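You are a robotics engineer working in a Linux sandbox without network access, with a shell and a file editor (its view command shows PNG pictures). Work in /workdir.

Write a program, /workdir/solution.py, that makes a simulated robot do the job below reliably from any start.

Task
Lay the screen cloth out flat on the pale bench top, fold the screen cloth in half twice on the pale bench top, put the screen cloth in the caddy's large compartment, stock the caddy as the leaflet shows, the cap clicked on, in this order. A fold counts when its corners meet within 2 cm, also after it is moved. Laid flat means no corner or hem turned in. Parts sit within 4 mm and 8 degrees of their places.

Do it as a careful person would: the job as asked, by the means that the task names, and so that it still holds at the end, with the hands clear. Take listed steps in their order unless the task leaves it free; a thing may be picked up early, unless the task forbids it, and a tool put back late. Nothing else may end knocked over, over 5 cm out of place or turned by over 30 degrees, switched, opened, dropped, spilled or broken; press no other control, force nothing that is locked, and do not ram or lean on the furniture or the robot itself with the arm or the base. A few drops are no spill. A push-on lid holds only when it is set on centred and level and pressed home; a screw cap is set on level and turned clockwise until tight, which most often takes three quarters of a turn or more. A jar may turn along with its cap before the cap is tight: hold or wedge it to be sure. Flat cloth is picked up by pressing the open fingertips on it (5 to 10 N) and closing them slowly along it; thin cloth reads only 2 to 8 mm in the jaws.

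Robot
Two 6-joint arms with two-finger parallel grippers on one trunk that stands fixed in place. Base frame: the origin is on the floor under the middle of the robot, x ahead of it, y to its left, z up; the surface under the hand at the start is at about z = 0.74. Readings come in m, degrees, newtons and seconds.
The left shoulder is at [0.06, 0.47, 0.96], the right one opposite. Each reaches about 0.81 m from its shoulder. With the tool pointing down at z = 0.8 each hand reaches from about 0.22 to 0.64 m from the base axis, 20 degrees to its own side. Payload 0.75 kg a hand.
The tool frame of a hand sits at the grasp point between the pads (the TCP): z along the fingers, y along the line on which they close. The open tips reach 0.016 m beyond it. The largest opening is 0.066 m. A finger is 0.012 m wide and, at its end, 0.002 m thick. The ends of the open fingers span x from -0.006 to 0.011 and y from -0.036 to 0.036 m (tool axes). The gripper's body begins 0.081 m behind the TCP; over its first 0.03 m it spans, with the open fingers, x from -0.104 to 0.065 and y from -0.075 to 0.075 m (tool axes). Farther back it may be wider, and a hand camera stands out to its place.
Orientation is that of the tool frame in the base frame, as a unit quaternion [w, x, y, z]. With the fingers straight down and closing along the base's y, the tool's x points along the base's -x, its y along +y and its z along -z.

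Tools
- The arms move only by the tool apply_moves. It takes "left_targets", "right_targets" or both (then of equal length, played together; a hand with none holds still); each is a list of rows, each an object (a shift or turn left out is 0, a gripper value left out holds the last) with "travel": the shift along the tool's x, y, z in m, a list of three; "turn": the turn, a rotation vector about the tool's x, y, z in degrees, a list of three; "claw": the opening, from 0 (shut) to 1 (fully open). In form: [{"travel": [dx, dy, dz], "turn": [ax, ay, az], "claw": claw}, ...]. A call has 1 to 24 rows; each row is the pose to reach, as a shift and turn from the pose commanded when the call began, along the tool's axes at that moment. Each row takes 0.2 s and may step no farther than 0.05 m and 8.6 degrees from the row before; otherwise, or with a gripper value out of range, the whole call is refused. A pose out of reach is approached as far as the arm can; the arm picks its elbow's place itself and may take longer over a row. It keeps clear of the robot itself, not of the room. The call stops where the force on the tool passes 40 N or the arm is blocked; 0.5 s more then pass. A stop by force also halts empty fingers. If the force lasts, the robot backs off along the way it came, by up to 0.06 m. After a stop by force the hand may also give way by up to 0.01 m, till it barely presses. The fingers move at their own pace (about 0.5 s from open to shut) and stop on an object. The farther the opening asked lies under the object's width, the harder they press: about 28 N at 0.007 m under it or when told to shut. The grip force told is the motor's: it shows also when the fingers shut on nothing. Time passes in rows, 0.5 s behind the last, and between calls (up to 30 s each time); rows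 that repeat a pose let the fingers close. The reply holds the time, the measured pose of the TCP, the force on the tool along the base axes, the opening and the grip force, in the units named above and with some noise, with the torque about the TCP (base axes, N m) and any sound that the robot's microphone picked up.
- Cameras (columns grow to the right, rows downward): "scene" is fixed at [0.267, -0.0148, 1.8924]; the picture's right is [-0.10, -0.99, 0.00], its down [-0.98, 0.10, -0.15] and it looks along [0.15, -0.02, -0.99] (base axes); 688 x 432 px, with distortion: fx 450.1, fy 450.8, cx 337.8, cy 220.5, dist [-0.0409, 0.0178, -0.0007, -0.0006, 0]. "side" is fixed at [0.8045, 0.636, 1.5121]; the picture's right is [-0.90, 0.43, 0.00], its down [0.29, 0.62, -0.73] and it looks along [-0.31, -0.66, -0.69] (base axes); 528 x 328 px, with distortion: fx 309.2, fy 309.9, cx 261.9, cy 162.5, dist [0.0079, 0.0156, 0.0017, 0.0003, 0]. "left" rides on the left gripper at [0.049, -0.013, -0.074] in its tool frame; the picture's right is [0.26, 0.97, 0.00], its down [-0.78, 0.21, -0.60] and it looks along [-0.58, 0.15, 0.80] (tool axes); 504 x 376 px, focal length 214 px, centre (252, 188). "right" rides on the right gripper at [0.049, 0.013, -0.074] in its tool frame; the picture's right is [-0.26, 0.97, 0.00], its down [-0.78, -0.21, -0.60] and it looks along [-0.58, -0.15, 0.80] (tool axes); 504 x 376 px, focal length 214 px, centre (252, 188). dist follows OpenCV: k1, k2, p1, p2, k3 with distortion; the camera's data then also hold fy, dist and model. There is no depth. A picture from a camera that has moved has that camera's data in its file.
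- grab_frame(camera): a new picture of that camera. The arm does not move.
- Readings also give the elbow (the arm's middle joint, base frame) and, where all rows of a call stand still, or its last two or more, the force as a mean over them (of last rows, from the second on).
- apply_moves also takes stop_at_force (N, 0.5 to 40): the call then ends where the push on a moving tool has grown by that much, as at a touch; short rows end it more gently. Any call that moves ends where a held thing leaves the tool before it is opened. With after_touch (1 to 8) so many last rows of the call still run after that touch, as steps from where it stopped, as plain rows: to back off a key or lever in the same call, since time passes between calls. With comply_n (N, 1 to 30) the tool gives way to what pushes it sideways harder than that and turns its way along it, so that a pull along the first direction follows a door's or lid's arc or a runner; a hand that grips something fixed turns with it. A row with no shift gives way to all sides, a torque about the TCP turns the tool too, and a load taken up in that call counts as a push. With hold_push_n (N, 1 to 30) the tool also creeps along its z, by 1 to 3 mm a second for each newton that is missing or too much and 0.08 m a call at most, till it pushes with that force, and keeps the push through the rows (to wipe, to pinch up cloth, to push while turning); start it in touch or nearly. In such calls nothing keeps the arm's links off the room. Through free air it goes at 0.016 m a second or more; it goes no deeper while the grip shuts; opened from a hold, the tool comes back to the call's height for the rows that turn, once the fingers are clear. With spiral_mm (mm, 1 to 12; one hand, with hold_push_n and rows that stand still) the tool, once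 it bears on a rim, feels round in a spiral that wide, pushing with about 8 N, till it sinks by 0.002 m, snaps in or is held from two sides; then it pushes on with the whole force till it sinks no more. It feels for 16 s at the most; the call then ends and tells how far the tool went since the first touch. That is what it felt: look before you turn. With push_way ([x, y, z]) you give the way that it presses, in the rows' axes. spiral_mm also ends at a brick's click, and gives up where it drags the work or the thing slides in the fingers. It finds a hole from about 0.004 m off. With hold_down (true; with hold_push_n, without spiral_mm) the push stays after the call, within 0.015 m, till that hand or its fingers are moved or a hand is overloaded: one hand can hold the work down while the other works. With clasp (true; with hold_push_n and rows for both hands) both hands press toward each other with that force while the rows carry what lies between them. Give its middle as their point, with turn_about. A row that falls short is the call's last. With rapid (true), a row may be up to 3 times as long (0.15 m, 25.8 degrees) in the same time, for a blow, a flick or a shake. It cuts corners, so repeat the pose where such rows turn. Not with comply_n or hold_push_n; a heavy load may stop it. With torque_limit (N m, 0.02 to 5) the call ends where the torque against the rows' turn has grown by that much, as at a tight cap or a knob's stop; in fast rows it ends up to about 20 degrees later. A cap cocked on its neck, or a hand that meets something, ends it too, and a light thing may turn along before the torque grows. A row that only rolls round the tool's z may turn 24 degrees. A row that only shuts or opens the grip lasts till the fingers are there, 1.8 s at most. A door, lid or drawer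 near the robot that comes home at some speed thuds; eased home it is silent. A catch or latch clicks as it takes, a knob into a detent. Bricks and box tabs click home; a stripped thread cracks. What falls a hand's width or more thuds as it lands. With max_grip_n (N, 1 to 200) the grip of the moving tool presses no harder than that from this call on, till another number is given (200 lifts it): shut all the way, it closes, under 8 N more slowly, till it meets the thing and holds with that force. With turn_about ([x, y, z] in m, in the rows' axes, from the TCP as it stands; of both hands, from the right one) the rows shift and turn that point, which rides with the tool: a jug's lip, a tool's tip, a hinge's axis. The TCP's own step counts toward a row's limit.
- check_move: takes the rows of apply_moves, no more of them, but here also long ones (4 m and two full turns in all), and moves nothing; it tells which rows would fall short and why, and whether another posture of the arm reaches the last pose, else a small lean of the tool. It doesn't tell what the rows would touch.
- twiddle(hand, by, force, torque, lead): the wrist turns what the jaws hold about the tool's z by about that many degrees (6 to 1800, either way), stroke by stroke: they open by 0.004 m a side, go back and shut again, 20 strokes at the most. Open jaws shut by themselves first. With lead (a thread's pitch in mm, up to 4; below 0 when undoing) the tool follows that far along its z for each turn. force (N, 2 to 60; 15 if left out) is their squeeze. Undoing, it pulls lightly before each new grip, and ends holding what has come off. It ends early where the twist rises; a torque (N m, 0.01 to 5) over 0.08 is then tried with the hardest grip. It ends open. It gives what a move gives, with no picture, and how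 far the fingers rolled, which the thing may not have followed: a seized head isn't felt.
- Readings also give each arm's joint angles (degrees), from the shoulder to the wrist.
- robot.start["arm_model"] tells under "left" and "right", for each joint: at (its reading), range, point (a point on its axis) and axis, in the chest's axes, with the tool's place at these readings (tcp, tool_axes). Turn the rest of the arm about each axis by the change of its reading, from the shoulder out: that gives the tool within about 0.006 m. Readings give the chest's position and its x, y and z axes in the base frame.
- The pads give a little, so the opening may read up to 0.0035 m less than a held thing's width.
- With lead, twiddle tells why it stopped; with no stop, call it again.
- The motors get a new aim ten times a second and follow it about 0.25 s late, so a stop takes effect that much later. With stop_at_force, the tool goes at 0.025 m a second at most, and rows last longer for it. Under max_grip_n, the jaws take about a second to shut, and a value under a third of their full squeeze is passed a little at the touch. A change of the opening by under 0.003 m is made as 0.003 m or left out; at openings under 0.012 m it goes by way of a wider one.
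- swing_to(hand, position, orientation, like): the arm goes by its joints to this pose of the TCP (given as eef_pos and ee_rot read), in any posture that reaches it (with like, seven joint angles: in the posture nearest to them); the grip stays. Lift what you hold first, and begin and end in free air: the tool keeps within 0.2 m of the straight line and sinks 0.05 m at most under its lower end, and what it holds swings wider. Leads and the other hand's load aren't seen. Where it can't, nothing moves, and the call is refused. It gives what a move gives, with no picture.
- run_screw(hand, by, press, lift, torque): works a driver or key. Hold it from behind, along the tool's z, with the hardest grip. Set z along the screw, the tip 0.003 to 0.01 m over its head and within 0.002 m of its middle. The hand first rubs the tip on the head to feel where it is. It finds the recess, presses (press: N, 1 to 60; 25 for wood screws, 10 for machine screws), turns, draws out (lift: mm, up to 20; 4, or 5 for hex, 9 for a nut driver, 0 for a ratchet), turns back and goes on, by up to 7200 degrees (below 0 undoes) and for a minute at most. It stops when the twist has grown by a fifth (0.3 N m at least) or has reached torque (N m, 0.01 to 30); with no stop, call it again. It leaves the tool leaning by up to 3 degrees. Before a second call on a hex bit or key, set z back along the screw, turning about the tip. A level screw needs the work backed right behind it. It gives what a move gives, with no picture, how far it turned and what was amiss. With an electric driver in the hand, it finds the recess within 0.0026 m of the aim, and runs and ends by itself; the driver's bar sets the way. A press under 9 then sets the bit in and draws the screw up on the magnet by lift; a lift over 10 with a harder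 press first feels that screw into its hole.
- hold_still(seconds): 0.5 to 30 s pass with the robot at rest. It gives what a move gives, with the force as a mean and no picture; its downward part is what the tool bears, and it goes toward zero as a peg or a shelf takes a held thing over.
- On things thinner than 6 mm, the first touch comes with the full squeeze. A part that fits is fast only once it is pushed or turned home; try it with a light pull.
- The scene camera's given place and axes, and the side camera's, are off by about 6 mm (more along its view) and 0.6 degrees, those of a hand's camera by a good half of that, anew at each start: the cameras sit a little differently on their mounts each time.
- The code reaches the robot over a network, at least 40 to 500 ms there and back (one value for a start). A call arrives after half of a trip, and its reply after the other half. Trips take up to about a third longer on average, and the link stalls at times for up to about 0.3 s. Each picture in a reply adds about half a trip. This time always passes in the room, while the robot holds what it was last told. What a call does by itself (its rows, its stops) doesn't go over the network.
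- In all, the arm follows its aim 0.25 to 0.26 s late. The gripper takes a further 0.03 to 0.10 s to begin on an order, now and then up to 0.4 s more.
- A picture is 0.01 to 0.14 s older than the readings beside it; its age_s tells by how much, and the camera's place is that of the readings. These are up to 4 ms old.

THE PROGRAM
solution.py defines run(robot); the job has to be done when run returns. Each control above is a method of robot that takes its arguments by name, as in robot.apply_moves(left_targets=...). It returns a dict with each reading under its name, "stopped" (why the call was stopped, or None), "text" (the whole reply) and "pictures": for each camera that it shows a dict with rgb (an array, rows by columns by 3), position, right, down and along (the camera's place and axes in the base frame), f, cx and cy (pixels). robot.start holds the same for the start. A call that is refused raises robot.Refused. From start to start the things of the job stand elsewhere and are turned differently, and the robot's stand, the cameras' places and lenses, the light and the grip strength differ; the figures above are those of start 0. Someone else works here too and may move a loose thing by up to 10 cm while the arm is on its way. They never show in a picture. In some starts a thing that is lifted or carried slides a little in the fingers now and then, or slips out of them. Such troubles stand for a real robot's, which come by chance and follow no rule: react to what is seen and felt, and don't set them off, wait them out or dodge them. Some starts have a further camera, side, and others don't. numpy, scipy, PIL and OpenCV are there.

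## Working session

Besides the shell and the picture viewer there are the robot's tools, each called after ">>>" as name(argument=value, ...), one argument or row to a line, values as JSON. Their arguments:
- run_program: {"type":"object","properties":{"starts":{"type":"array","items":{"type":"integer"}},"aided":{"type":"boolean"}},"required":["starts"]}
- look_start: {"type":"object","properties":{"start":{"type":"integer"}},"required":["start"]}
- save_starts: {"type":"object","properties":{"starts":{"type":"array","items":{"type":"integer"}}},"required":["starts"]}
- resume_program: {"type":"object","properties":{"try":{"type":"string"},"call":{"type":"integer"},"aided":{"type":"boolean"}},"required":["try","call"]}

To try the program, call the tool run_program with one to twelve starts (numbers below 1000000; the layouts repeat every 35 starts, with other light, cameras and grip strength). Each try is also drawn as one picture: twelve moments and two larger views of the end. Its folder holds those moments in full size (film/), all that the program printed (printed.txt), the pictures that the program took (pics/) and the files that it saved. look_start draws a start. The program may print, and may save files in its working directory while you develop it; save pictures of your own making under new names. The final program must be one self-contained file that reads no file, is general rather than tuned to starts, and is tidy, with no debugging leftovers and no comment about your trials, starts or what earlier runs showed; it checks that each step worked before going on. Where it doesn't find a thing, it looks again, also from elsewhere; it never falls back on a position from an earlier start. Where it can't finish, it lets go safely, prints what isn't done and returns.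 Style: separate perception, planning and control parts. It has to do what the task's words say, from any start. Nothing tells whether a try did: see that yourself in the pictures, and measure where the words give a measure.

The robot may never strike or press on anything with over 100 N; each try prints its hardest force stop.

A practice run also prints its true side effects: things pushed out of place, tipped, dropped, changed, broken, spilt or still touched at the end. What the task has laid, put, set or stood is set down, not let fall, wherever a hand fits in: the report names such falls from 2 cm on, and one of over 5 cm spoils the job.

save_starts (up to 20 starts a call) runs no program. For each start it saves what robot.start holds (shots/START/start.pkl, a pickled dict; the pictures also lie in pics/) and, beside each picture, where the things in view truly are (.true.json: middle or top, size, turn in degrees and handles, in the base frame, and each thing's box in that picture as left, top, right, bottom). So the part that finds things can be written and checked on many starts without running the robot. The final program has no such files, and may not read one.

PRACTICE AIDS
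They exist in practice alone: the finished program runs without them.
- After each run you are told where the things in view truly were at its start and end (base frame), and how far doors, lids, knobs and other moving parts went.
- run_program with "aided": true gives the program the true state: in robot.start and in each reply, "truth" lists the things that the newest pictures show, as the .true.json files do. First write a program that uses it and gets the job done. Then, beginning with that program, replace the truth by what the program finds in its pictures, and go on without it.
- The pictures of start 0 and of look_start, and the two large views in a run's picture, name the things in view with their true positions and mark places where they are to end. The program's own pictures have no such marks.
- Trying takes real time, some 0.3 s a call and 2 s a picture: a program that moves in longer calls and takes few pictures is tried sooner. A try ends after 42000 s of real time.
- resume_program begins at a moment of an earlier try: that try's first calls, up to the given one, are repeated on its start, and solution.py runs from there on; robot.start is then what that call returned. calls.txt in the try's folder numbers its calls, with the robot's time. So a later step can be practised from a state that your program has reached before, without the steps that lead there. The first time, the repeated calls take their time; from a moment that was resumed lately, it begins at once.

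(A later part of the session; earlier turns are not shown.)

```bash
cd /workdir; cat src/22_cloth_view.py; ls runs | tail -30; nproc; free -g
```

```text
# ======================================================================================
# Perception: the cloth's outline
# ======================================================================================

CLOTH_SIDE = 0.294
CLOTH_Z = BENCH_Z + 0.002
CURL, TUCK = 0.004, 0.02          # the leeway for a corner that curls, and for one that is turned in
SHADOW = 0.3                      # the logarithm of how much darker the cloth is under a corner that is turned over


def yellowness(view):
    """How much less blue than the bench top each warm pixel is: 0 on the wood, up to 0.6 on the cloth."""
    if "yellow" not in view.cache:
        tint = tints(view)
        warm = (tint[..., 0] > -0.16) & (tint[..., 0] < 0.24) & (tint[..., 2] > -1.3)
        view.cache["yellow"] = (1 - np.exp(-tint[..., 1])) * warm
    return view.cache["yellow"]


def cloth_mask(view, grid, z=CLOTH_Z):
    """The cloth on a map. Its sheen makes some folds pale, so the border is set by the yellow next to it."""
    yellow = remap(yellowness(view), grid.pixels(view, z))
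    pixel = (view.pose.place[2] - z) / view.focal[0] / grid.cell
    rough = yellow > 0.13
    mask = shrink(rough, 2.2 * pixel) | (rough & (yellow > 0.5 * cv2.dilate(yellow, disc(2.5 * pixel))))
    return grow(shrink(mask, 0.002 / grid.cell), 0.002 / grid.cell), yellow


def polygon_area(points):
    x, y = points.T
    return 0.5 * float(x @ np.roll(y, -1) - y @ np.roll(x, -1))


def resampled(ring, step):
    """Evenly spaced points along a closed line."""
    ring = np.vstack([ring, ring[:1]])
    way = np.r_[0, np.cumsum(length(np.diff(ring, axis=0)))]
    marks = np.linspace(0, way[-1], max(int(way[-1] / step), 8), endpoint=False)
    return np.stack([np.interp(marks, way, ring[:, k]) for k in range(2)], -1)


def crossing(*lines):
    """Where the straight lines through two sets of points meet."""
    normals = np.array([np.linalg.svd(points - points.mean(0))[2][1] for points in lines])
    return np.linalg.lstsq(normals, [normal @ points.mean(0) for normal, points in zip(normals, lines)], rcond=None)[0]


class Outline:
    """The cloth's outline on the bench, anticlockwise."""
    STEP = 0.002

    def __init__(self, points):
        self.points = resampled(points if polygon_area(points) > 0 else points[::-1], self.STEP)
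        self.area = polygon_area(self.points)
        self.share = self.area / CLOTH_SIDE ** 2
        moments = cv2.moments(self.points.astype(np.float32) * 1000)
        self.middle = np.array([moments["m10"], moments["m01"]]) / moments["m00"] / 1000

    def along(self, index, way):
        """The point so far along the outline from the point with that index."""
        return self.points[(index + int(round(way / self.STEP))) % len(self.points)]

    def depth(self, points):
        """How far inside the outline each point lies; negative outside."""
        ring = (self.points * 1000).astype(np.float32)
        return np.array([cv2.pointPolygonTest(ring, (float(x), float(y)), True)
                         for x, y in np.atleast_2d(points)[:, :2] * 1000]) / 1000

    def angles(self, span):
        """The inner angle at each point, between the points span before and behind it."""
        index = np.arange(len(self.points))
        back, ahead = self.along(index, -span) - self.points, self.along(index, span) - self.points
        return np.degrees(np.arctan2(ahead[:, 0] * back[:, 1] - ahead[:, 1] * back[:, 0], (back * ahead).sum(1))) % 360

    def tips(self, span=0.03, widest=135):
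        """The indices of the outline's sharp points, sharpest first."""
        angles, reach = self.angles(span), int(span / self.STEP)
        around_each = np.min([np.roll(angles, shift) for shift in range(-reach, reach + 1)], axis=0)
        return sorted(np.flatnonzero((angles <= around_each) & (angles < widest)), key=lambda i: angles[i])

    def outward(self, index, span=0.03):
        """The direction in which the outline points at a tip, or faces on an edge."""
        chord = unit(self.points[index] - self.along(index, -span)) + unit(self.along(index, span) - self.points[index])
        return unit([chord[1], -chord[0]])

    def bulge(self, first, second):
        """How far the outline strays from the straight line between two of its points, on the straighter side."""
        low, high = sorted((first, second))
        along = unit(self.points[high] - self.points[low])
        off = abs((self.points - self.points[low]) @ [-along[1], along[0]])
        return float(min(off[low:high + 1].max(), np.r_[off[high:], off[:low + 1]].max()))

    def corners(self):
        """The indices of the four points that lie farthest into the corners of the smallest box round the outline."""
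        angle = cv2.minAreaRect(self.points.astype(np.float32) * 1000)[2]
        return [int((self.points @ direction(angle + 45 + 90 * k)).argmax()) for k in range(4)]

    def box(self):
        """The width and the length of the smallest box round the outline."""
        return np.sort(cv2.minAreaRect(self.points.astype(np.float32) * 1000)[1]) / 1000

    def spread(self, way):
        """How widely the outline is spread in a direction."""
        return float(np.std(self.points @ way))

    def stretch(self, index, first, last):
        """The points from so far to so far along the outline from the point with that index."""
        return self.points[(index + np.arange(int(first / self.STEP), int(last / self.STEP) + 1)) % len(self.points)]

    def full_corner(self, index, near=0.035, far=0.09):
        """Where the straight stretches of outline before and behind a corner would meet."""
        return crossing(self.stretch(index, -far, -near), self.stretch(index, near, far))

    def frame(self):
        """The corners of the four straight lines through the middles of the sides."""
        corners, count = self.corners(), len(self.points)
        spans = [(after - index) % count * self.STEP for index, after in zip(corners, np.roll(corners, -1))]
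        sides = [self.stretch(index, 0.17 * span, 0.83 * span) for index, span in zip(corners, spans)]
        return np.array([crossing(sides[k - 1], sides[k]) for k in range(4)])

    def weave(self):
        """The ends of five lines from side to side, in each of the two directions of the weave."""
        frame, lines = self.frame(), []
        for a, b, c, d in (frame, np.roll(frame, 1, 0)):
            for ends in np.linspace([a, d], [b, c], 11)[1::2]:
                lines.append(ends + self.depth(ends)[:, None] * unit(ends - ends[::-1]))
        return np.reshape(lines, (2, 5, 2, 2))

    def side_facing(self, way):
        """The middle of the side that faces a direction, and the way in from there."""
        frame = self.frame()
        sides = [((frame[k] + frame[k - 1]) / 2, direction(heading(frame[k] - frame[k - 1]) + 90)) for k in range(4)]
        return min(sides, key=lambda side: side[1] @ way)

    def full_corners(self):
        return np.array([self.full_corner(index) for index in self.corners()])

    def corner_towards(self, way):
        """The corner that lies farthest in a direction, and by how much the cloth falls short of it."""
        corner = max(self.full_corners(), key=lambda corner: corner @ way)
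        return corner, -self.depth(corner)[0]

    def sides(self):
        """The lengths of the sides between those corners, and how far the outline strays from each."""
        corners = self.corners()
        pairs = list(zip(corners, corners[1:] + corners[:1]))
        return np.array([(length(self.points[a] - self.points[b]), self.bulge(a, b)) for a, b in pairs]).T


def lies_flat(cloth, leeway=0.0):
    """Whether the outline is that of the whole square, with all its hems out and its corners short by the leeway at most."""
    corners = cloth.full_corners()
    return (cloth.share > 0.93 and length(corners - np.roll(corners, 1, 0)).min() > CLOTH_SIDE - 0.017
            and cloth.depth(corners).min() > -0.0085 - leeway and cloth.sides()[1].max() < 0.012 + leeway)


def lies_folded(cloth, folds, leeway=0.0):
    """Whether the outline is that of the square folded in half so often; a layer that is out of line widens or skews it."""
    size, corners = np.array([CLOTH_SIDE / 2, CLOTH_SIDE / folds]), cloth.full_corners()
    sides = np.sort(length(corners - np.roll(corners, 1, 0))) - np.repeat(size, 2)
    diagonal = length(corners[:2] - corners[2:]).max() - length(size)
    most = (0.009, 0.0085)[folds - 1] + leeway
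    return (-0.014 - leeway < sides.min() and sides.max() < most and -0.004 - leeway < diagonal < most - 0.0005
            and cloth.depth(corners).min() > -most - 0.0025 and abs(cloth.share * 2 ** folds - 1) < 0.076 / folds + 8 * leeway)


def see_cloth(view, floor_at, z=CLOTH_Z):
    """The outline of the largest yellow patch on the bench, or None."""
    grid = Grid(np.array([0.1, -0.75]), np.array([0.9, 0.65]), 0.001)
    mask, yellow = cloth_mask(view, grid, z)
    patches = [patch for patch in blobs(mask, smallest=6000)
               if np.percentile(yellow[patch], 90) > 0.25 and (floor_at(grid.xy[patch]) > 0).mean() > 0.6]
    if not patches:
        return None
    ring = max(cv2.findContours(patches[0].astype(np.uint8), cv2.RETR_EXTERNAL, cv2.CHAIN_APPROX_NONE)[0], key=len)
    return Outline(grid.place(ring[:, 0, ::-1].astype(float)))


def slant(camera, place, way):
    """How far a camera's line of sight to a place on the cloth runs towards a heading for each metre that it falls."""
    return (place - camera[:2]) @ direction(way) / (camera[2] - CLOTH_Z)


@dataclass
class Curl:
    """How a corner of the cloth lies. One that is tucked under is neither pointed nor shaded."""
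    rise: float = 0.0           # above the bench
    pointed: bool = False       # it stands up with its tip
    shaded: bool = False        # its tip leans back over the cloth
    dimness: float = 0.0        # of its very tip, which is darker the steeper it stands

    @property
    def top_rise(self):
        """The rise of the top one of several corners. If it is steep it is drawn in, and those below hide that from above."""
        return self.rise + 0.03 * max(self.dimness, 0)


def see_curl(views, corner, way):
    """The more aslant of two views shows a corner that stands up as jutting out farther towards a heading."""
    along, across = np.mgrid[-0.04:0.05:0.0005, -0.036:0.036:0.001]
    places = at_height(corner + np.dstack([along, across]) @ rot_z(way)[:2, :2].T, CLOTH_Z)
    cloths = [blobs((sample(yellowness(view), view.project(places)) > 0.15) | (along < -0.035))[0] for view in views]
    edges = np.where(cloths, along, along[0]).max(1)
    juts = edges.max(1)
    slants = [slant(view.pose.place, corner + jut * direction(way), way) for view, jut in zip(views, juts)]
    beside = edges[1].take(edges[1].argmax() + np.array([-16, 16]), mode="clip")
    light = sample(tints(views[1])[..., 2], views[1].project(places))
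    near = light[shrink(cloths[1], 1.5) & (np.hypot(along, across) < 0.042)]
    tip = light[cloths[1] & (np.hypot(along - juts[1], across - across[0, edges[1].argmax()]) < 0.005)]
    return Curl(0.003 + (juts[1] - juts[0]) / (slants[1] - slants[0]), beside.max() < juts[1] - 0.011,
                np.median(near) - near.min() > SHADOW, np.median(near) - tip.mean())


def hem_ends(light):
    """How clearly a hem, beyond which it is darker along the first axis, runs up to each cell along the second."""
    fall = np.clip(ndimage.gaussian_filter(light, (3.5, 1), (1, 0)) - ndimage.gaussian_filter(light, 1, (1, 0)), 0, 0.03)
    return np.max([np.mean([ndimage.shift(fall, (skew * back, back), order=1) for back in range(1, 20, 2)], axis=0)
                   for skew in np.linspace(-0.3, 0.3, 9)], axis=0)


def see_spread(view, corner, way):
    """How far apart a view from above shows the corners of the layers, which point towards a heading."""
    offsets = np.dstack(np.mgrid[-0.07:0.03:0.001, -0.07:0.03:0.001])
    pixels = view.project(at_height(corner + offsets @ rot_z(way - 45)[:2, :2].T, CLOTH_Z + 0.01))
    light = sample(tints(view)[..., 2], pixels)
    light -= np.median(light[:40, :40])
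    cloth = blobs((sample(yellowness(view), pixels) > 0.15) & (light > -0.8) | (offsets < -0.035).all(-1))[0]
    light = np.where(cloth, light, -0.9)
    tips = offsets[cloth & (np.minimum(hem_ends(light), hem_ends(light.T).T) > 0.0145) & (offsets > -0.035).all(-1)]
    return cdist(tips, tips).max(initial=0) - 0.0025
110_start157
110_start158
110_start159
110_start160
110_start161
110_start162
111_start163
111_start164
111_start165
111_start166
111_start167
111_start168
111_start169
111_start170
111_start171
111_start172
111_start173
111_start174
112_start151
112_start160
112_start161
112_start168
112_start171
112_start175
112_start176
112_start177
112_start178
112_start179
112_start180
112_start181
2
               total        used        free      shared  buff/cache   available
Mem:               3           0           3           0           0           3
Swap:              0           0           0
```

```bash
cd /workdir/dev; cat ed.py; cat > e1.py <<'EOF'
from ed import sub
sub('src/62_part_jobs.py',
('''                seen = bench.in_seat(rig.look("right"), part)
                if seen:
                    if part is CAP:
                        click_cap(rig, seen)
                    return bench.seated.append(part)
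''','''                seen = bench.in_seat(rig.look("right"), part) or see_seated(rig, bench, part)
                if seen:
                    if part is CAP:
                        click_cap(rig, seen)
                    return bench.seated.append(part)
'''),
('''        sighting, rig.heard = locate(rig, bench, part), ""
''','''        sighting, rig.heard = locate(rig, bench, part), ""
        if sighting.standing and length(sighting.foot - bench.seat(part).foot) < 0.007:
            return bench.seated.append(bench.loose.pop(part).part)
'''),
('''def still_seated(rig, bench, part):
    """Look at a part in the caddy from above, from up to three sides."""
''','''def see_seated(rig, bench, part):
    """The part, if it shows in its place from above, from one of three sides."""
'''),
('''            if bench.in_seat(rig.look("right"), part):
                return True
    return False
''','''            if seen := bench.in_seat(rig.look("right"), part):
                return seen
    return None
'''),
('not still_seated(rig','not see_seated(rig'))
EOF
python3 e1.py; cat > t14.py <<'EOF'
_in=Bench.in_seat
def in_seat(self,view,part):
    rig=RIG[0]
    pickle.dump(dict(view=pack(view),joints=view.joints,truth=dict(TRUTH),part=part.name,seated=[p.name for p in self.seated],caddy=(self.caddy.middle,self.caddy.yaw,self.caddy.top)),open('q%04d.pkl'%rig.robot.n,'wb'))
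    return _in(self,view,part)
Bench.in_seat=in_seat
def put_cloth_away(rig,bench,done): done+= [n for n,_,_ in CLOTH_STEPS]
def lies_in_caddy(*a,**k): return True
_run=run
def run(robot):
    try: _run(robot)
    except Exception: log(traceback.format_exc())
    log('real',time.time()-T0)
EOF
python3 build.py dbg.py t14.py; grep -n "heard" ../src/*.py
```

```text
def sub(p,*pairs):
    p='/workdir/'+p; s=open(p).read()
    for a,b in pairs:
        assert s.count(a)==1,(p,a,s.count(a)); s=s.replace(a,b)
    open(p,'w').write(s)
def cut(p,a,b,new):
    p='/workdir/'+p; s=open(p).read(); i=s.index(a); j=s.index(b,i) if b else len(s); open(p,'w').write(s[:i]+new+s[j:])

def rep(p,a,b): sub('src/'+p,(a,b))
../src/50_control.py:108:        self.scene_pose, self.reply, self.heard = None, None, ""
../src/50_control.py:114:        self.reply, self.heard = reply, self.heard + str(reply.get("heard") or "")
../src/52_part_skills.py:218:        if stopped or "snap" in rig.heard or abs(arm.force[2] - idle) > 30 or length(arm.pose.tip - pose.tip) > 0.009:
../src/52_part_skills.py:222:    return "snap" in rig.heard
../src/62_part_jobs.py:120:        sighting, rig.heard = locate(rig, bench, part), ""
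../src/62_part_jobs.py:137:    if "snap" not in rig.heard and not any(press_cap(rig, cap.at(CAP.height)) for _ in range(3)):
```

>>> run_program(
  starts=[171,175,500,501,502,503,504,505,506,507,508,509],
  aided=true,
)

```text
start 171: the program ran to its end; ended at 677 s after 357 calls; force stops 0; side effects: none; picture: runs/113_start171/film.png
truly, at the start (base frame, m): screen cloth middle [0.43, 0.144, 0.76], its own corners [[0.538, 0.116, 0.754], [0.482, 0.168, 0.741], [0.39, 0.232, 0.742], [0.359, 0.028, 0.741]], 26% lying open; pale bench top top [0.645, -0.14, 0.74], turned 90.0 degrees; caddy's large compartment top [0.464, -0.435, 0.744], turned -90.0 degrees; screen cleaner middle [0.528, 0.086, 0.799], turned 174.0 degrees; dusting brush middle [0.32, 0.204, 0.8], turned -90.0 degrees; swab tube middle [0.284, 0.364, 0.785], turned 49.0 degrees; air bulb middle [0.423, -0.087, 0.801], turned 106.0 degrees; pump cap middle [0.287, 0.031, 0.755], turned 123.0 degrees; supplies tray middle [0.32, 0.199, 0.749], turned -90.0 degrees
truly, at the end (base frame, m): screen cloth middle [0.43, 0.144, 0.76], its own corners [[0.538, 0.116, 0.754], [0.482, 0.168, 0.741], [0.39, 0.232, 0.742], [0.359, 0.028, 0.741]], 26% lying open; pale bench top top [0.645, -0.14, 0.74], turned 90.0 degrees; caddy's large compartment top [0.464, -0.435, 0.744], turned -90.0 degrees; screen cleaner middle [0.603, -0.359, 0.803], turned 115.0 degrees; dusting brush middle [0.602, -0.407, 0.8], turned -89.0 degrees; swab tube middle [0.603, -0.45, 0.789], turned 34.0 degrees; air bulb middle [0.603, -0.506, 0.805], turned 112.0 degrees; pump cap middle [0.603, -0.359, 0.852], turned -120.0 degrees; supplies tray middle [0.32, 0.199, 0.749], turned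 -90.0 degrees
The job is done.

start 175: the program ran to its end; ended at 515 s after 272 calls; force stops 0; side effects: none; picture: runs/113_start175/film.png
truly, at the start (base frame, m): screen cloth middle [0.488, 0.124, 0.759], its own corners [[0.597, 0.109, 0.745], [0.553, 0.144, 0.741], [0.482, 0.215, 0.745], [0.432, -0.009, 0.767]], 31% lying open; pale bench top top [0.645, -0.14, 0.74], turned 90.0 degrees; caddy's large compartment top [0.464, -0.435, 0.744], turned -90.0 degrees; screen cleaner middle [0.41, 0.305, 0.799], turned 159.0 degrees; dusting brush middle [0.33, 0.185, 0.8], turned -90.0 degrees; swab tube middle [0.348, 0.106, 0.789], turned -46.0 degrees; air bulb middle [0.304, -0.095, 0.801], turned -39.0 degrees; pump cap middle [0.425, 0.205, 0.755], turned 130.0 degrees; supplies tray middle [0.33, 0.18, 0.749], turned -90.0 degrees
truly, at the end (base frame, m): screen cloth middle [0.488, 0.124, 0.759], its own corners [[0.597, 0.109, 0.745], [0.553, 0.144, 0.741], [0.482, 0.215, 0.745], [0.432, -0.009, 0.767]], 31% lying open; pale bench top top [0.645, -0.14, 0.74], turned 90.0 degrees; caddy's large compartment top [0.464, -0.435, 0.744], turned -90.0 degrees; screen cleaner middle [0.603, -0.359, 0.803], turned 85.0 degrees; dusting brush middle [0.603, -0.407, 0.8], turned -166.0 degrees; swab tube middle [0.602, -0.45, 0.789], turned -30.0 degrees; air bulb middle [0.602, -0.507, 0.805], turned -54.0 degrees; pump cap middle [0.603, -0.359, 0.852], turned 40.0 degrees; supplies tray middle [0.33, 0.181, 0.749], turned -90.0 degrees
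The job is done.

start 500: the program ran to its end; ended at 512 s after 269 calls; force stops 0; side effects: none; picture: runs/113_start500/film.png
truly, at the start (base frame, m): screen cloth middle [0.474, 0.214, 0.756], its own corners [[0.576, 0.226, 0.75], [0.52, 0.238, 0.741], [0.42, 0.309, 0.741], [0.487, 0.138, 0.745]], 24% lying open; pale bench top top [0.645, -0.14, 0.74], turned 90.0 degrees; caddy's large compartment top [0.464, -0.435, 0.744], turned -90.0 degrees; screen cleaner middle [0.282, 0.184, 0.799], turned -47.0 degrees; dusting brush middle [0.343, 0.186, 0.8], turned -90.0 degrees; swab tube middle [0.377, 0.003, 0.785], turned 53.0 degrees; air bulb middle [0.323, 0.283, 0.805], turned 165.0 degrees; pump cap middle [0.426, 0.105, 0.755], turned -147.0 degrees; supplies tray middle [0.343, 0.181, 0.749], turned -90.0 degrees
truly, at the end (base frame, m): screen cloth middle [0.474, 0.214, 0.756], its own corners [[0.576, 0.226, 0.75], [0.52, 0.238, 0.741], [0.42, 0.309, 0.741], [0.487, 0.138, 0.745]], 24% lying open; pale bench top top [0.645, -0.14, 0.74], turned 90.0 degrees; caddy's large compartment top [0.464, -0.435, 0.744], turned -90.0 degrees; screen cleaner middle [0.603, -0.358, 0.803], turned -123.0 degrees; dusting brush middle [0.603, -0.407, 0.8], turned -91.0 degrees; swab tube middle [0.604, -0.45, 0.789], turned 64.0 degrees; air bulb middle [0.602, -0.507, 0.805], turned 150.0 degrees; pump cap middle [0.603, -0.358, 0.852], turned -131.0 degrees; supplies tray middle [0.343, 0.181, 0.749], turned -90.0 degrees
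The job is done.

start 501: the program ran to its end; ended at 663 s after 288 calls; force stops 0; side effects: none; picture: runs/113_start501/film.png
truly, at the start (base frame, m): screen cloth middle [0.579, 0.223, 0.762], its own corners [[0.665, 0.24, 0.75], [0.604, 0.257, 0.741], [0.519, 0.227, 0.754], [0.619, 0.107, 0.741]], 18% lying open; pale bench top top [0.645, -0.09, 0.74], turned 90.0 degrees; caddy's large compartment top [0.464, -0.385, 0.744], turned -90.0 degrees; screen cleaner middle [0.52, 0.083, 0.799], turned -132.0 degrees; dusting brush middle [0.33, 0.235, 0.8], turned -90.0 degrees; swab tube middle [0.308, 0.333, 0.789], turned -118.0 degrees; air bulb middle [0.362, 0.023, 0.801], turned 88.0 degrees; pump cap middle [0.455, 0.286, 0.755], turned 101.0 degrees; supplies tray middle [0.33, 0.23, 0.749], turned -90.0 degrees; cleaning caddy middle [0.5, -0.385, 0.758], turned -90.0 degrees
truly, at the end (base frame, m): screen cloth middle [0.579, 0.223, 0.762], its own corners [[0.665, 0.24, 0.75], [0.604, 0.257, 0.741], [0.519, 0.227, 0.754], [0.619, 0.107, 0.741]], 18% lying open; pale bench top top [0.645, -0.09, 0.74], turned 90.0 degrees; caddy's large compartment top [0.464, -0.385, 0.744], turned -90.0 degrees; screen cleaner middle [0.603, -0.309, 0.803], turned -130.0 degrees; dusting brush middle [0.603, -0.357, 0.8], turned -148.0 degrees; swab tube middle [0.603, -0.399, 0.789], turned -134.0 degrees; air bulb middle [0.603, -0.457, 0.805], turned 69.0 degrees; pump cap middle [0.603, -0.309, 0.852], turned 176.0 degrees; supplies tray middle [0.33, 0.229, 0.749], turned -90.0 degrees
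The job is done.

start 502: the program ran to its end; ended at 528 s after 257 calls; force stops 0; side effects: none; picture: runs/113_start502/film.png
truly, at the start (base frame, m): screen cloth middle [0.503, 0.07, 0.759], its own corners [[0.599, 0.104, 0.755], [0.54, 0.095, 0.741], [0.407, 0.105, 0.743], [0.541, -0.035, 0.742]], 24% lying open; pale bench top top [0.645, -0.14, 0.74], turned 90.0 degrees; caddy's large compartment top [0.464, -0.435, 0.744], turned -90.0 degrees; screen cleaner middle [0.412, 0.32, 0.799], turned 67.0 degrees; dusting brush middle [0.33, 0.185, 0.8], turned -90.0 degrees; swab tube middle [0.43, 0.211, 0.785], turned -136.0 degrees; air bulb middle [0.306, -0.098, 0.801], turned 3.0 degrees; pump cap middle [0.275, 0.187, 0.755], turned 57.0 degrees; supplies tray middle [0.33, 0.18, 0.749], turned -90.0 degrees
truly, at the end (base frame, m): screen cloth middle [0.502, 0.069, 0.759], its own corners [[0.599, 0.104, 0.755], [0.54, 0.095, 0.741], [0.405, 0.109, 0.743], [0.541, -0.035, 0.742]], 24% lying open; pale bench top top [0.645, -0.14, 0.74], turned 90.0 degrees; caddy's large compartment top [0.464, -0.435, 0.744], turned -90.0 degrees; screen cleaner middle [0.603, -0.358, 0.803], turned -8.0 degrees; dusting brush middle [0.603, -0.407, 0.8], turned -74.0 degrees; swab tube middle [0.603, -0.45, 0.789], turned -151.0 degrees; air bulb middle [0.603, -0.508, 0.805], turned -12.0 degrees; pump cap middle [0.603, -0.358, 0.852], turned 8.0 degrees; supplies tray middle [0.328, 0.179, 0.749], turned -91.0 degrees
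The job is done.

start 503: the simulator could not run this start; take another

start 504: the program ran to its end; ended at 545 s after 264 calls; force stops 0; side effects: none; picture: runs/113_start504/film.png
truly, at the start (base frame, m): screen cloth middle [0.519, 0.09, 0.757], its own corners [[0.632, 0.109, 0.747], [0.574, 0.131, 0.741], [0.459, 0.154, 0.741], [0.518, -0.058, 0.755]], 33% lying open; pale bench top top [0.645, -0.14, 0.74], turned 90.0 degrees; caddy's large compartment top [0.464, -0.435, 0.744], turned -90.0 degrees; screen cleaner middle [0.312, 0.353, 0.799], turned -164.0 degrees; dusting brush middle [0.318, 0.165, 0.8], turned -92.0 degrees; swab tube middle [0.295, 0.08, 0.789], turned -117.0 degrees; air bulb middle [0.409, 0.055, 0.801], turned 52.0 degrees; pump cap middle [0.501, 0.192, 0.755], turned 163.0 degrees; supplies tray middle [0.317, 0.16, 0.749], turned -92.0 degrees
truly, at the end (base frame, m): screen cloth middle [0.513, 0.059, 0.757], its own corners [[0.612, 0.131, 0.745], [0.554, 0.139, 0.741], [0.481, 0.104, 0.741], [0.526, -0.079, 0.743]], 29% lying open; pale bench top top [0.645, -0.14, 0.74], turned 90.0 degrees; caddy's large compartment top [0.464, -0.435, 0.744], turned -90.0 degrees; screen cleaner middle [0.603, -0.359, 0.803], turned 136.0 degrees; dusting brush middle [0.603, -0.408, 0.8], turned -141.0 degrees; swab tube middle [0.603, -0.45, 0.789], turned -117.0 degrees; air bulb middle [0.604, -0.507, 0.805], turned 82.0 degrees; pump cap middle [0.603, -0.359, 0.852], turned 103.0 degrees; supplies tray middle [0.317, 0.16, 0.749], turned -92.0 degrees
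The job is done.

start 505: the program ran to its end; ended at 526 s after 273 calls; force stops 0; side effects: none; picture: runs/113_start505/film.png
truly, at the start (base frame, m): screen cloth middle [0.544, 0.108, 0.761], its own corners [[0.654, 0.12, 0.746], [0.589, 0.147, 0.741], [0.501, 0.196, 0.741], [0.56, 0.063, 0.765]], 26% lying open; pale bench top top [0.645, -0.14, 0.74], turned 90.0 degrees; caddy's large compartment top [0.464, -0.435, 0.744], turned -90.0 degrees; screen cleaner middle [0.395, 0.246, 0.799], turned 92.0 degrees; dusting brush middle [0.33, 0.185, 0.8], turned -90.0 degrees; swab tube middle [0.311, 0.237, 0.789], turned 68.0 degrees; air bulb middle [0.486, 0.224, 0.801], turned 28.0 degrees; pump cap middle [0.509, -0.031, 0.755], turned -147.0 degrees; supplies tray middle [0.33, 0.18, 0.749], turned -90.0 degrees
truly, at the end (base frame, m): screen cloth middle [0.544, 0.108, 0.761], its own corners [[0.654, 0.12, 0.746], [0.589, 0.147, 0.741], [0.501, 0.196, 0.741], [0.56, 0.063, 0.765]], 26% lying open; pale bench top top [0.645, -0.14, 0.74], turned 90.0 degrees; caddy's large compartment top [0.464, -0.435, 0.744], turned -90.0 degrees; screen cleaner middle [0.602, -0.358, 0.803], turned 18.0 degrees; dusting brush middle [0.603, -0.407, 0.8], turned -83.0 degrees; swab tube middle [0.602, -0.45, 0.789], turned 68.0 degrees; air bulb middle [0.603, -0.506, 0.805], turned -17.0 degrees; pump cap middle [0.602, -0.358, 0.852], turned -177.0 degrees; supplies tray middle [0.33, 0.18, 0.749], turned -90.0 degrees
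The job is done.

start 506: the program ran to its end; ended at 451 s after 223 calls; force stops 0; side effects: none; picture: runs/113_start506/film.png
truly, at the start (base frame, m): screen cloth middle [0.55, 0.122, 0.759], its own corners [[0.661, 0.113, 0.746], [0.61, 0.147, 0.741], [0.466, 0.17, 0.742], [0.537, -0.005, 0.773]], 28% lying open; pale bench top top [0.645, -0.19, 0.74], turned 90.0 degrees; caddy's large compartment top [0.464, -0.485, 0.744], turned -90.0 degrees; screen cleaner middle [0.504, 0.196, 0.799], turned -27.0 degrees; dusting brush middle [0.306, 0.123, 0.8], turned -90.0 degrees; swab tube middle [0.43, -0.054, 0.785], turned -78.0 degrees; air bulb middle [0.461, 0.066, 0.801], turned -179.0 degrees; pump cap middle [0.509, -0.047, 0.755], turned -10.0 degrees; supplies tray middle [0.306, 0.118, 0.749], turned -90.0 degrees
truly, at the end (base frame, m): screen cloth middle [0.545, 0.122, 0.757], its own corners [[0.661, 0.113, 0.746], [0.61, 0.147, 0.741], [0.465, 0.17, 0.741], [0.504, -0.015, 0.764]], 34% lying open; pale bench top top [0.645, -0.19, 0.74], turned 90.0 degrees; caddy's large compartment top [0.464, -0.485, 0.744], turned -90.0 degrees; screen cleaner middle [0.603, -0.409, 0.803], turned -73.0 degrees; dusting brush middle [0.603, -0.456, 0.8], turned -120.0 degrees; swab tube middle [0.603, -0.5, 0.789], turned 161.0 degrees; air bulb middle [0.603, -0.558, 0.805], turned -164.0 degrees; pump cap middle [0.603, -0.409, 0.852], turned -50.0 degrees; supplies tray middle [0.306, 0.118, 0.749], turned -90.0 degrees
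The job is done.

start 507: the program ran to its end; ended at 609 s after 285 calls; force stops 0; side effects: none; picture: runs/113_start507/film.png
truly, at the start (base frame, m): screen cloth middle [0.498, 0.191, 0.757], its own corners [[0.613, 0.16, 0.756], [0.559, 0.209, 0.741], [0.435, 0.287, 0.746], [0.409, 0.077, 0.749]], 30% lying open; pale bench top top [0.645, -0.09, 0.74], turned 90.0 degrees; caddy's large compartment top [0.464, -0.385, 0.744], turned -90.0 degrees; screen cleaner middle [0.488, 0.049, 0.799], turned 48.0 degrees; dusting brush middle [0.33, 0.235, 0.8], turned -90.0 degrees; swab tube middle [0.362, 0.051, 0.785], turned 152.0 degrees; air bulb middle [0.431, 0.303, 0.801], turned -142.0 degrees; pump cap middle [0.274, 0.293, 0.755], turned -122.0 degrees; supplies tray middle [0.33, 0.23, 0.749], turned -90.0 degrees
truly, at the end (base frame, m): screen cloth middle [0.498, 0.192, 0.755], its own corners [[0.613, 0.16, 0.757], [0.559, 0.209, 0.741], [0.443, 0.302, 0.741], [0.41, 0.076, 0.748]], 32% lying open; pale bench top top [0.645, -0.09, 0.74], turned 90.0 degrees; caddy's large compartment top [0.464, -0.385, 0.744], turned -90.0 degrees; screen cleaner middle [0.603, -0.309, 0.803], turned 49.0 degrees; dusting brush middle [0.604, -0.358, 0.8], turned -122.0 degrees; swab tube middle [0.603, -0.401, 0.789], turned 167.0 degrees; air bulb middle [0.602, -0.457, 0.805], turned 174.0 degrees; pump cap middle [0.603, -0.309, 0.852], turned 147.0 degrees; supplies tray middle [0.33, 0.233, 0.749], turned -90.0 degrees
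The job is done.

start 508: the program ran to its end; ended at 580 s after 263 calls; force stops 0; side effects: none; picture: runs/113_start508/film.png
truly, at the start (base frame, m): screen cloth middle [0.55, 0.182, 0.757], its own corners [[0.665, 0.164, 0.752], [0.611, 0.192, 0.741], [0.502, 0.275, 0.741], [0.504, 0.053, 0.742]], 30% lying open; pale bench top top [0.695, -0.09, 0.74], turned 90.0 degrees; caddy's large compartment top [0.514, -0.385, 0.744], turned -90.0 degrees; screen cleaner middle [0.561, 0.044, 0.799], turned -12.0 degrees; dusting brush middle [0.368, 0.259, 0.8], turned -90.0 degrees; swab tube middle [0.471, 0.228, 0.785], turned 160.0 degrees; air bulb middle [0.368, 0.158, 0.805], turned -90.0 degrees; pump cap middle [0.473, -0.036, 0.755], turned 38.0 degrees; supplies tray middle [0.368, 0.254, 0.749], turned -90.0 degrees
truly, at the end (base frame, m): screen cloth middle [0.55, 0.182, 0.757], its own corners [[0.665, 0.164, 0.752], [0.611, 0.192, 0.741], [0.502, 0.275, 0.741], [0.504, 0.053, 0.742]], 30% lying open; pale bench top top [0.695, -0.09, 0.74], turned 90.0 degrees; caddy's large compartment top [0.514, -0.385, 0.744], turned -90.0 degrees; screen cleaner middle [0.653, -0.309, 0.803], turned -13.0 degrees; dusting brush middle [0.653, -0.357, 0.8], turned -134.0 degrees; swab tube middle [0.653, -0.401, 0.789], turned 134.0 degrees; air bulb middle [0.654, -0.458, 0.805], turned -105.0 degrees; pump cap middle [0.653, -0.309, 0.852], turned 6.0 degrees; supplies tray middle [0.368, 0.254, 0.749], turned -90.0 degrees
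The job is done.

start 509: the program ran to its end; ended at 301 s after 141 calls; force stops 0; side effects: none; picture: runs/113_start509/film.png
truly, at the start (base frame, m): screen cloth middle [0.438, 0.072, 0.758], its own corners [[0.557, 0.074, 0.752], [0.485, 0.112, 0.742], [0.398, 0.177, 0.741], [0.415, -0.048, 0.768]], 30% lying open; pale bench top top [0.645, -0.19, 0.74], turned 90.0 degrees; caddy's large compartment top [0.464, -0.485, 0.744], turned -90.0 degrees; screen cleaner middle [0.344, 0.313, 0.799], turned -1.0 degrees; dusting brush middle [0.33, 0.135, 0.8], turned -90.0 degrees; swab tube middle [0.478, 0.137, 0.785], turned 43.0 degrees; air bulb middle [0.485, 0.197, 0.801], turned -95.0 degrees; pump cap middle [0.517, 0.028, 0.755], turned 122.0 degrees; supplies tray middle [0.33, 0.13, 0.749], turned -90.0 degrees
truly, at the end (base frame, m): screen cloth middle [0.436, 0.072, 0.758], its own corners [[0.557, 0.075, 0.751], [0.485, 0.111, 0.742], [0.396, 0.182, 0.741], [0.411, -0.052, 0.768]], 31% lying open; pale bench top top [0.645, -0.19, 0.74], turned 90.0 degrees; caddy's large compartment top [0.464, -0.485, 0.744], turned -90.0 degrees; screen cleaner middle [0.602, -0.409, 0.803], turned -90.0 degrees; dusting brush middle [0.33, 0.135, 0.8], turned -90.0 degrees; swab tube middle [0.478, 0.137, 0.785], turned 43.0 degrees; air bulb middle [0.485, 0.197, 0.801], turned -95.0 degrees; pump cap middle [0.605, -0.409, 0.858], turned 69.0 degrees; supplies tray middle [0.33, 0.13, 0.749], turned -90.0 degrees
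Stopped: no hand can get at the pump cap.
Not done: put the pump cap in its place; put the dusting brush in its place; put the swab tube in its place; put the air bulb in its place.
```

```bash
cd /workdir/runs; cut -c1-260 113_start509/log.txt | tail -50; grep -h in_seat 113_*/log.txt | awk '{print $4,$5}' | sort | uniq -c; for d in 113_*; do echo $d; grep in_seat $d/log.txt | sed 's/.*in_seat//; s/TRUE.*//' | awk '{printf "%s:%s/%s ", $2,$NF,$(NF-2)}'; echo; done
```

```text
[63 t136] hand sees screen cleaner [328.9, -75.1, 740.0] tilt 0 col 0.68 crisp 0.59 TRUE([326.0, -77.0] foot 740.0 tilt 0)
[63 t136] set [328.0, -74.0, 740.0] TRUE([326.0, -77.0] foot 740.0 tilt 0)
[68 t147] hand sees screen cleaner [327.9, -74.5, 740.0] tilt 0 col 0.79 crisp 0.56 TRUE([326.0, -77.0] foot 740.0 tilt 0)
[68 t147] take screen cleaner right 0 60 0 seen ([327.9, -74.5, 740.0], 0, 0.79) TRUE([326.0, -77.0] foot 740.0 tilt 0)
[70 t152] gripped 0.0346 TRUE([325.0, -76.0] foot 740.0 tilt 0)
[72 t154] inspect shift [-0.5, -0.8, -0.9] tilt 0.2 score 0.58 foot [327.4, -75.7, 783.6] w 0.0346 TRUE([324.0, -77.0] foot 784.0 tilt 1)
[75 t165] inspect shift [0.5, 0.1, -0.4] tilt 0.2 score 0.62 foot [610.9, -449.9, 791.9] w 0.0346 TRUE([608.0, -451.0] foot 792.0 tilt 1)
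[75 t165] socket [-5.5, -3.4] shine 0.52 share 1.00 [606.2, -407.0]
[77 t175] inspect shift [-0.0, 0.0, 0.5] tilt 0.3 score 0.62 foot [604.5, -407.1, 788.5] w 0.0346 TRUE([602.0, -409.0] foot 789.0 tilt 1)
[80 t182] above [-0.7, 0.4, 3.3] TRUE([603.0, -408.0] foot 779.0 tilt 0)
[81 t183] sunk 0.009 [0.2, 0.4, -9.2] [ 2.1 -0.1  1.5] TRUE([603.0, -408.0] foot 766.0 tilt 0)
[82 t184] sunk 0.015 [-0.1, 0.5, -15.0] [2.2 0.2 1. ] TRUE([603.0, -408.0] foot 761.0 tilt 0)
[83 t186] sunk 0.03270000000000001 [0.1, 0.5, -31.7] [ 2.3 -0.4  4.5] TRUE([602.0, -408.0] foot 744.0 tilt 0)
[86 t189] in_seat screen cleaner [-0.0, 0.3, 0.5] tilt 0.1 score 0.49 TRUE([602.0, -409.0] foot 744.0 tilt 0)
[86 t189] STOCKED screen cleaner
[91 t205] hand sees pump cap [523.2, 26.5, 740.0] tilt 0 col 0.38 crisp 0.67 TRUE([517.0, 28.0] foot 740.0 tilt 0)
[91 t205] take pump cap left 22 315 300 seen ([523.2, 26.5, 740.0], 0, 0.38) TRUE([517.0, 28.0] foot 740.0 tilt 0)
[93 t210] gripped 0.022 TRUE([514.0, 31.0] foot 740.0 tilt 1)
[95 t212] inspect shift [11.0, -0.3, -4.8] tilt 1.7 score 0.73 foot [514.7, 33.7, 786.6] w 0.022 TRUE([514.0, 31.0] foot 787.0 tilt 1)
[97 t219] inspect shift [0.6, 0.1, 0.3] tilt 0.2 score 0.72 foot [327.3, -75.0, 784.7] w 0.022 TRUE([325.0, -77.0] foot 784.0 tilt 1)
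[99 t222] inspect shift [0.2, 0.1, -0.1] tilt 0.3 score 0.71 foot [326.6, -73.1, 755.8] w 0.022 TRUE([324.0, -76.0] foot 755.0 tilt 1)
[103 t228] down [0.3, -2.1, 2.3] [-2.2  5.3  2.2] TRUE([326.0, -78.0] foot 740.0 tilt 1)
[106 t233] hand sees pump cap [329.4, -77.6, 740.0] tilt 0 col 0.70 crisp 0.81 TRUE([326.0, -78.0] foot 740.0 tilt 0)
[106 t233] set [328.0, -74.0, 740.0] TRUE([326.0, -78.0] foot 740.0 tilt 0)
[111 t242] hand sees pump cap [329.6, -76.0, 740.0] tilt 0 col 0.78 crisp 0.80 TRUE([326.0, -78.0] foot 740.0 tilt 0)
[111 t242] take pump cap right 0 60 0 seen ([329.6, -76.0, 740.0], 0, 0.78) TRUE([326.0, -78.0] foot 740.0 tilt 0)
[114 t248] gripped 0.0262 TRUE([327.0, -79.0] foot 740.0 tilt 0)
[116 t250] inspect shift [0.9, -0.8, -1.0] tilt 0.2 score 0.69 foot [329.8, -78.3, 784.9] w 0.0262 TRUE([327.0, -79.0] foot 785.0 tilt 0)
[120 t260] inspect shift [-0.2, 0.5, 0.2] tilt 0.3 score 0.71 foot [604.9, -406.8, 877.3] w 0.0262 TRUE([602.0, -409.0] foot 877.0 tilt 0)
[120 t260] bottle [606.3, -406.7, 847.3] 0.50 tilt 0.5 TRUE([602.0, -409.0] foot 744.0 tilt 0)
[123 t265] inspect shift [0.3, -0.1, -0.0] tilt 0.1 score 0.71 foot [604.5, -406.8, 863.1] w 0.0262 TRUE([602.0, -409.0] foot 862.0 tilt 0)
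[126 t270] above [-0.9, -0.2, 4.4] TRUE([603.0, -408.0] foot 851.0 tilt 0)
[127 t271] sunk 0.009 [2.3, -0.0, -5.2] [5.3 0.4 8.1] TRUE([606.0, -408.0] foot 838.0 tilt 15)
[131 t275] in_seat pump cap [1.1, 0.3, 0.6] tilt 0.4 score 0.56 TRUE([605.0, -409.0] foot 839.0 tilt 12)
[133 t278] in_seat pump cap [3.9, -0.2, 1.3] tilt 10.7 score 0.73 TRUE([605.0, -409.0] foot 839.0 tilt 12)
[135 t283] in_seat pump cap [2.8, 0.0, 4.5] tilt 10.3 score 0.74 TRUE([605.0, -409.0] foot 839.0 tilt 12)
[137 t289] in_seat pump cap [4.7, 0.8, 0.8] tilt 14.1 score 0.74 TRUE([605.0, -409.0] foot 839.0 tilt 12)
[140 t296] TROUBLE Traceback (most recent call last):
  File "solution.py", line 3573, in run
    stock_caddy(rig, bench)
    ~~~~~~~~~~~^^^^^^^^^^^^
  File "solution.py", line 3163, in stock_caddy
    stock_part(rig, bench, part)
    ~~~~~~~~~~^^^^^^^^^^^^^^^^^^
  File "solution.py", line 3136, in stock_part
    raise Trouble(f"no hand can get at the {part.name}")
<run_path>.Trouble: no hand can get at the pump cap

[141 t301] END ['put the pump cap in its place', 'put the dusting brush in its place', 'put the swab tube in its place', 'put the air bulb in its place'] real 536
[141 t301] real 536.0429685115814
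     20 air bulb
     21 dusting brush
     26 pump cap
     12 screen cleaner
     20 swab tube
113_start171
cleaner:0.50/0.2 cap:0.75/0.8 brush:0.49/0.6 brush:0.57/0.2 tube:0.68/0.6 bulb:0.71/0.3 bulb:0.71/0.4 tube:0.69/0.1 brush:0.57/0.1 cap:0.75/0.1 
113_start175
cleaner:0.50/0.4 cap:0.77/0.1 brush:0.59/0.4 tube:0.69/0.2 bulb:0.73/0.5 bulb:0.73/0.7 tube:0.72/0.4 brush:0.62/0.3 cap:0.77/0.1 
113_start500
cleaner:0.58/0.2 cap:0.76/0.4 brush:0.58/0.3 tube:0.70/0.3 bulb:0.72/0.2 bulb:0.72/0.4 tube:0.71/0.3 brush:0.58/0.1 cap:0.77/0.2 
113_start501
cleaner:0.60/1.1 cap:0.77/0.3 brush:0.61/0.1 tube:0.72/0.7 bulb:0.78/0.2 bulb:0.74/0.5 tube:0.73/0.3 brush:0.63/0.1 cap:0.79/0.0 
113_start502
cleaner:0.51/0.2 cap:0.77/0.4 brush:0.59/0.2 tube:0.73/0.4 bulb:0.74/0.1 bulb:0.74/0.1 tube:0.74/0.1 brush:0.63/0.3 cap:0.78/0.3 
113_start503
cleaner:0.51/0.2 
113_start504
cleaner:0.49/0.0 cap:0.75/0.2 brush:0.59/0.1 tube:0.68/0.0 bulb:0.73/0.3 bulb:0.70/0.2 tube:0.70/0.1 brush:0.55/0.1 cap:0.76/0.1 
113_start505
cleaner:0.53/0.1 cap:0.75/7.3 cap:0.75/7.1 cap:0.76/6.7 brush:0.59/0.2 tube:0.72/0.3 bulb:0.75/0.2 bulb:0.72/0.2 tube:0.72/0.1 brush:0.60/0.2 cap:0.78/0.3 
113_start506
cleaner:0.53/0.2 cap:0.78/1.2 brush:0.66/0.3 tube:0.75/0.2 bulb:0.77/0.1 bulb:0.74/0.2 tube:0.74/0.2 brush:0.63/0.1 cap:0.79/0.4 
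113_start507
cleaner:0.54/0.2 cap:0.76/0.3 brush:0.59/0.1 tube:0.69/0.2 bulb:0.74/0.3 bulb:0.73/0.5 tube:0.71/0.3 brush:0.59/0.2 cap:0.77/0.1 
113_start508
cleaner:0.57/0.7 cap:0.79/0.8 brush:0.61/0.3 tube:0.73/0.1 bulb:0.77/0.2 bulb:0.75/0.2 tube:0.73/0.4 brush:0.64/0.3 cap:0.78/0.3 
113_start509
cleaner:0.49/0.1 cap:0.56/0.4 cap:0.73/10.7 cap:0.74/10.3 cap:0.74/14.1 
```

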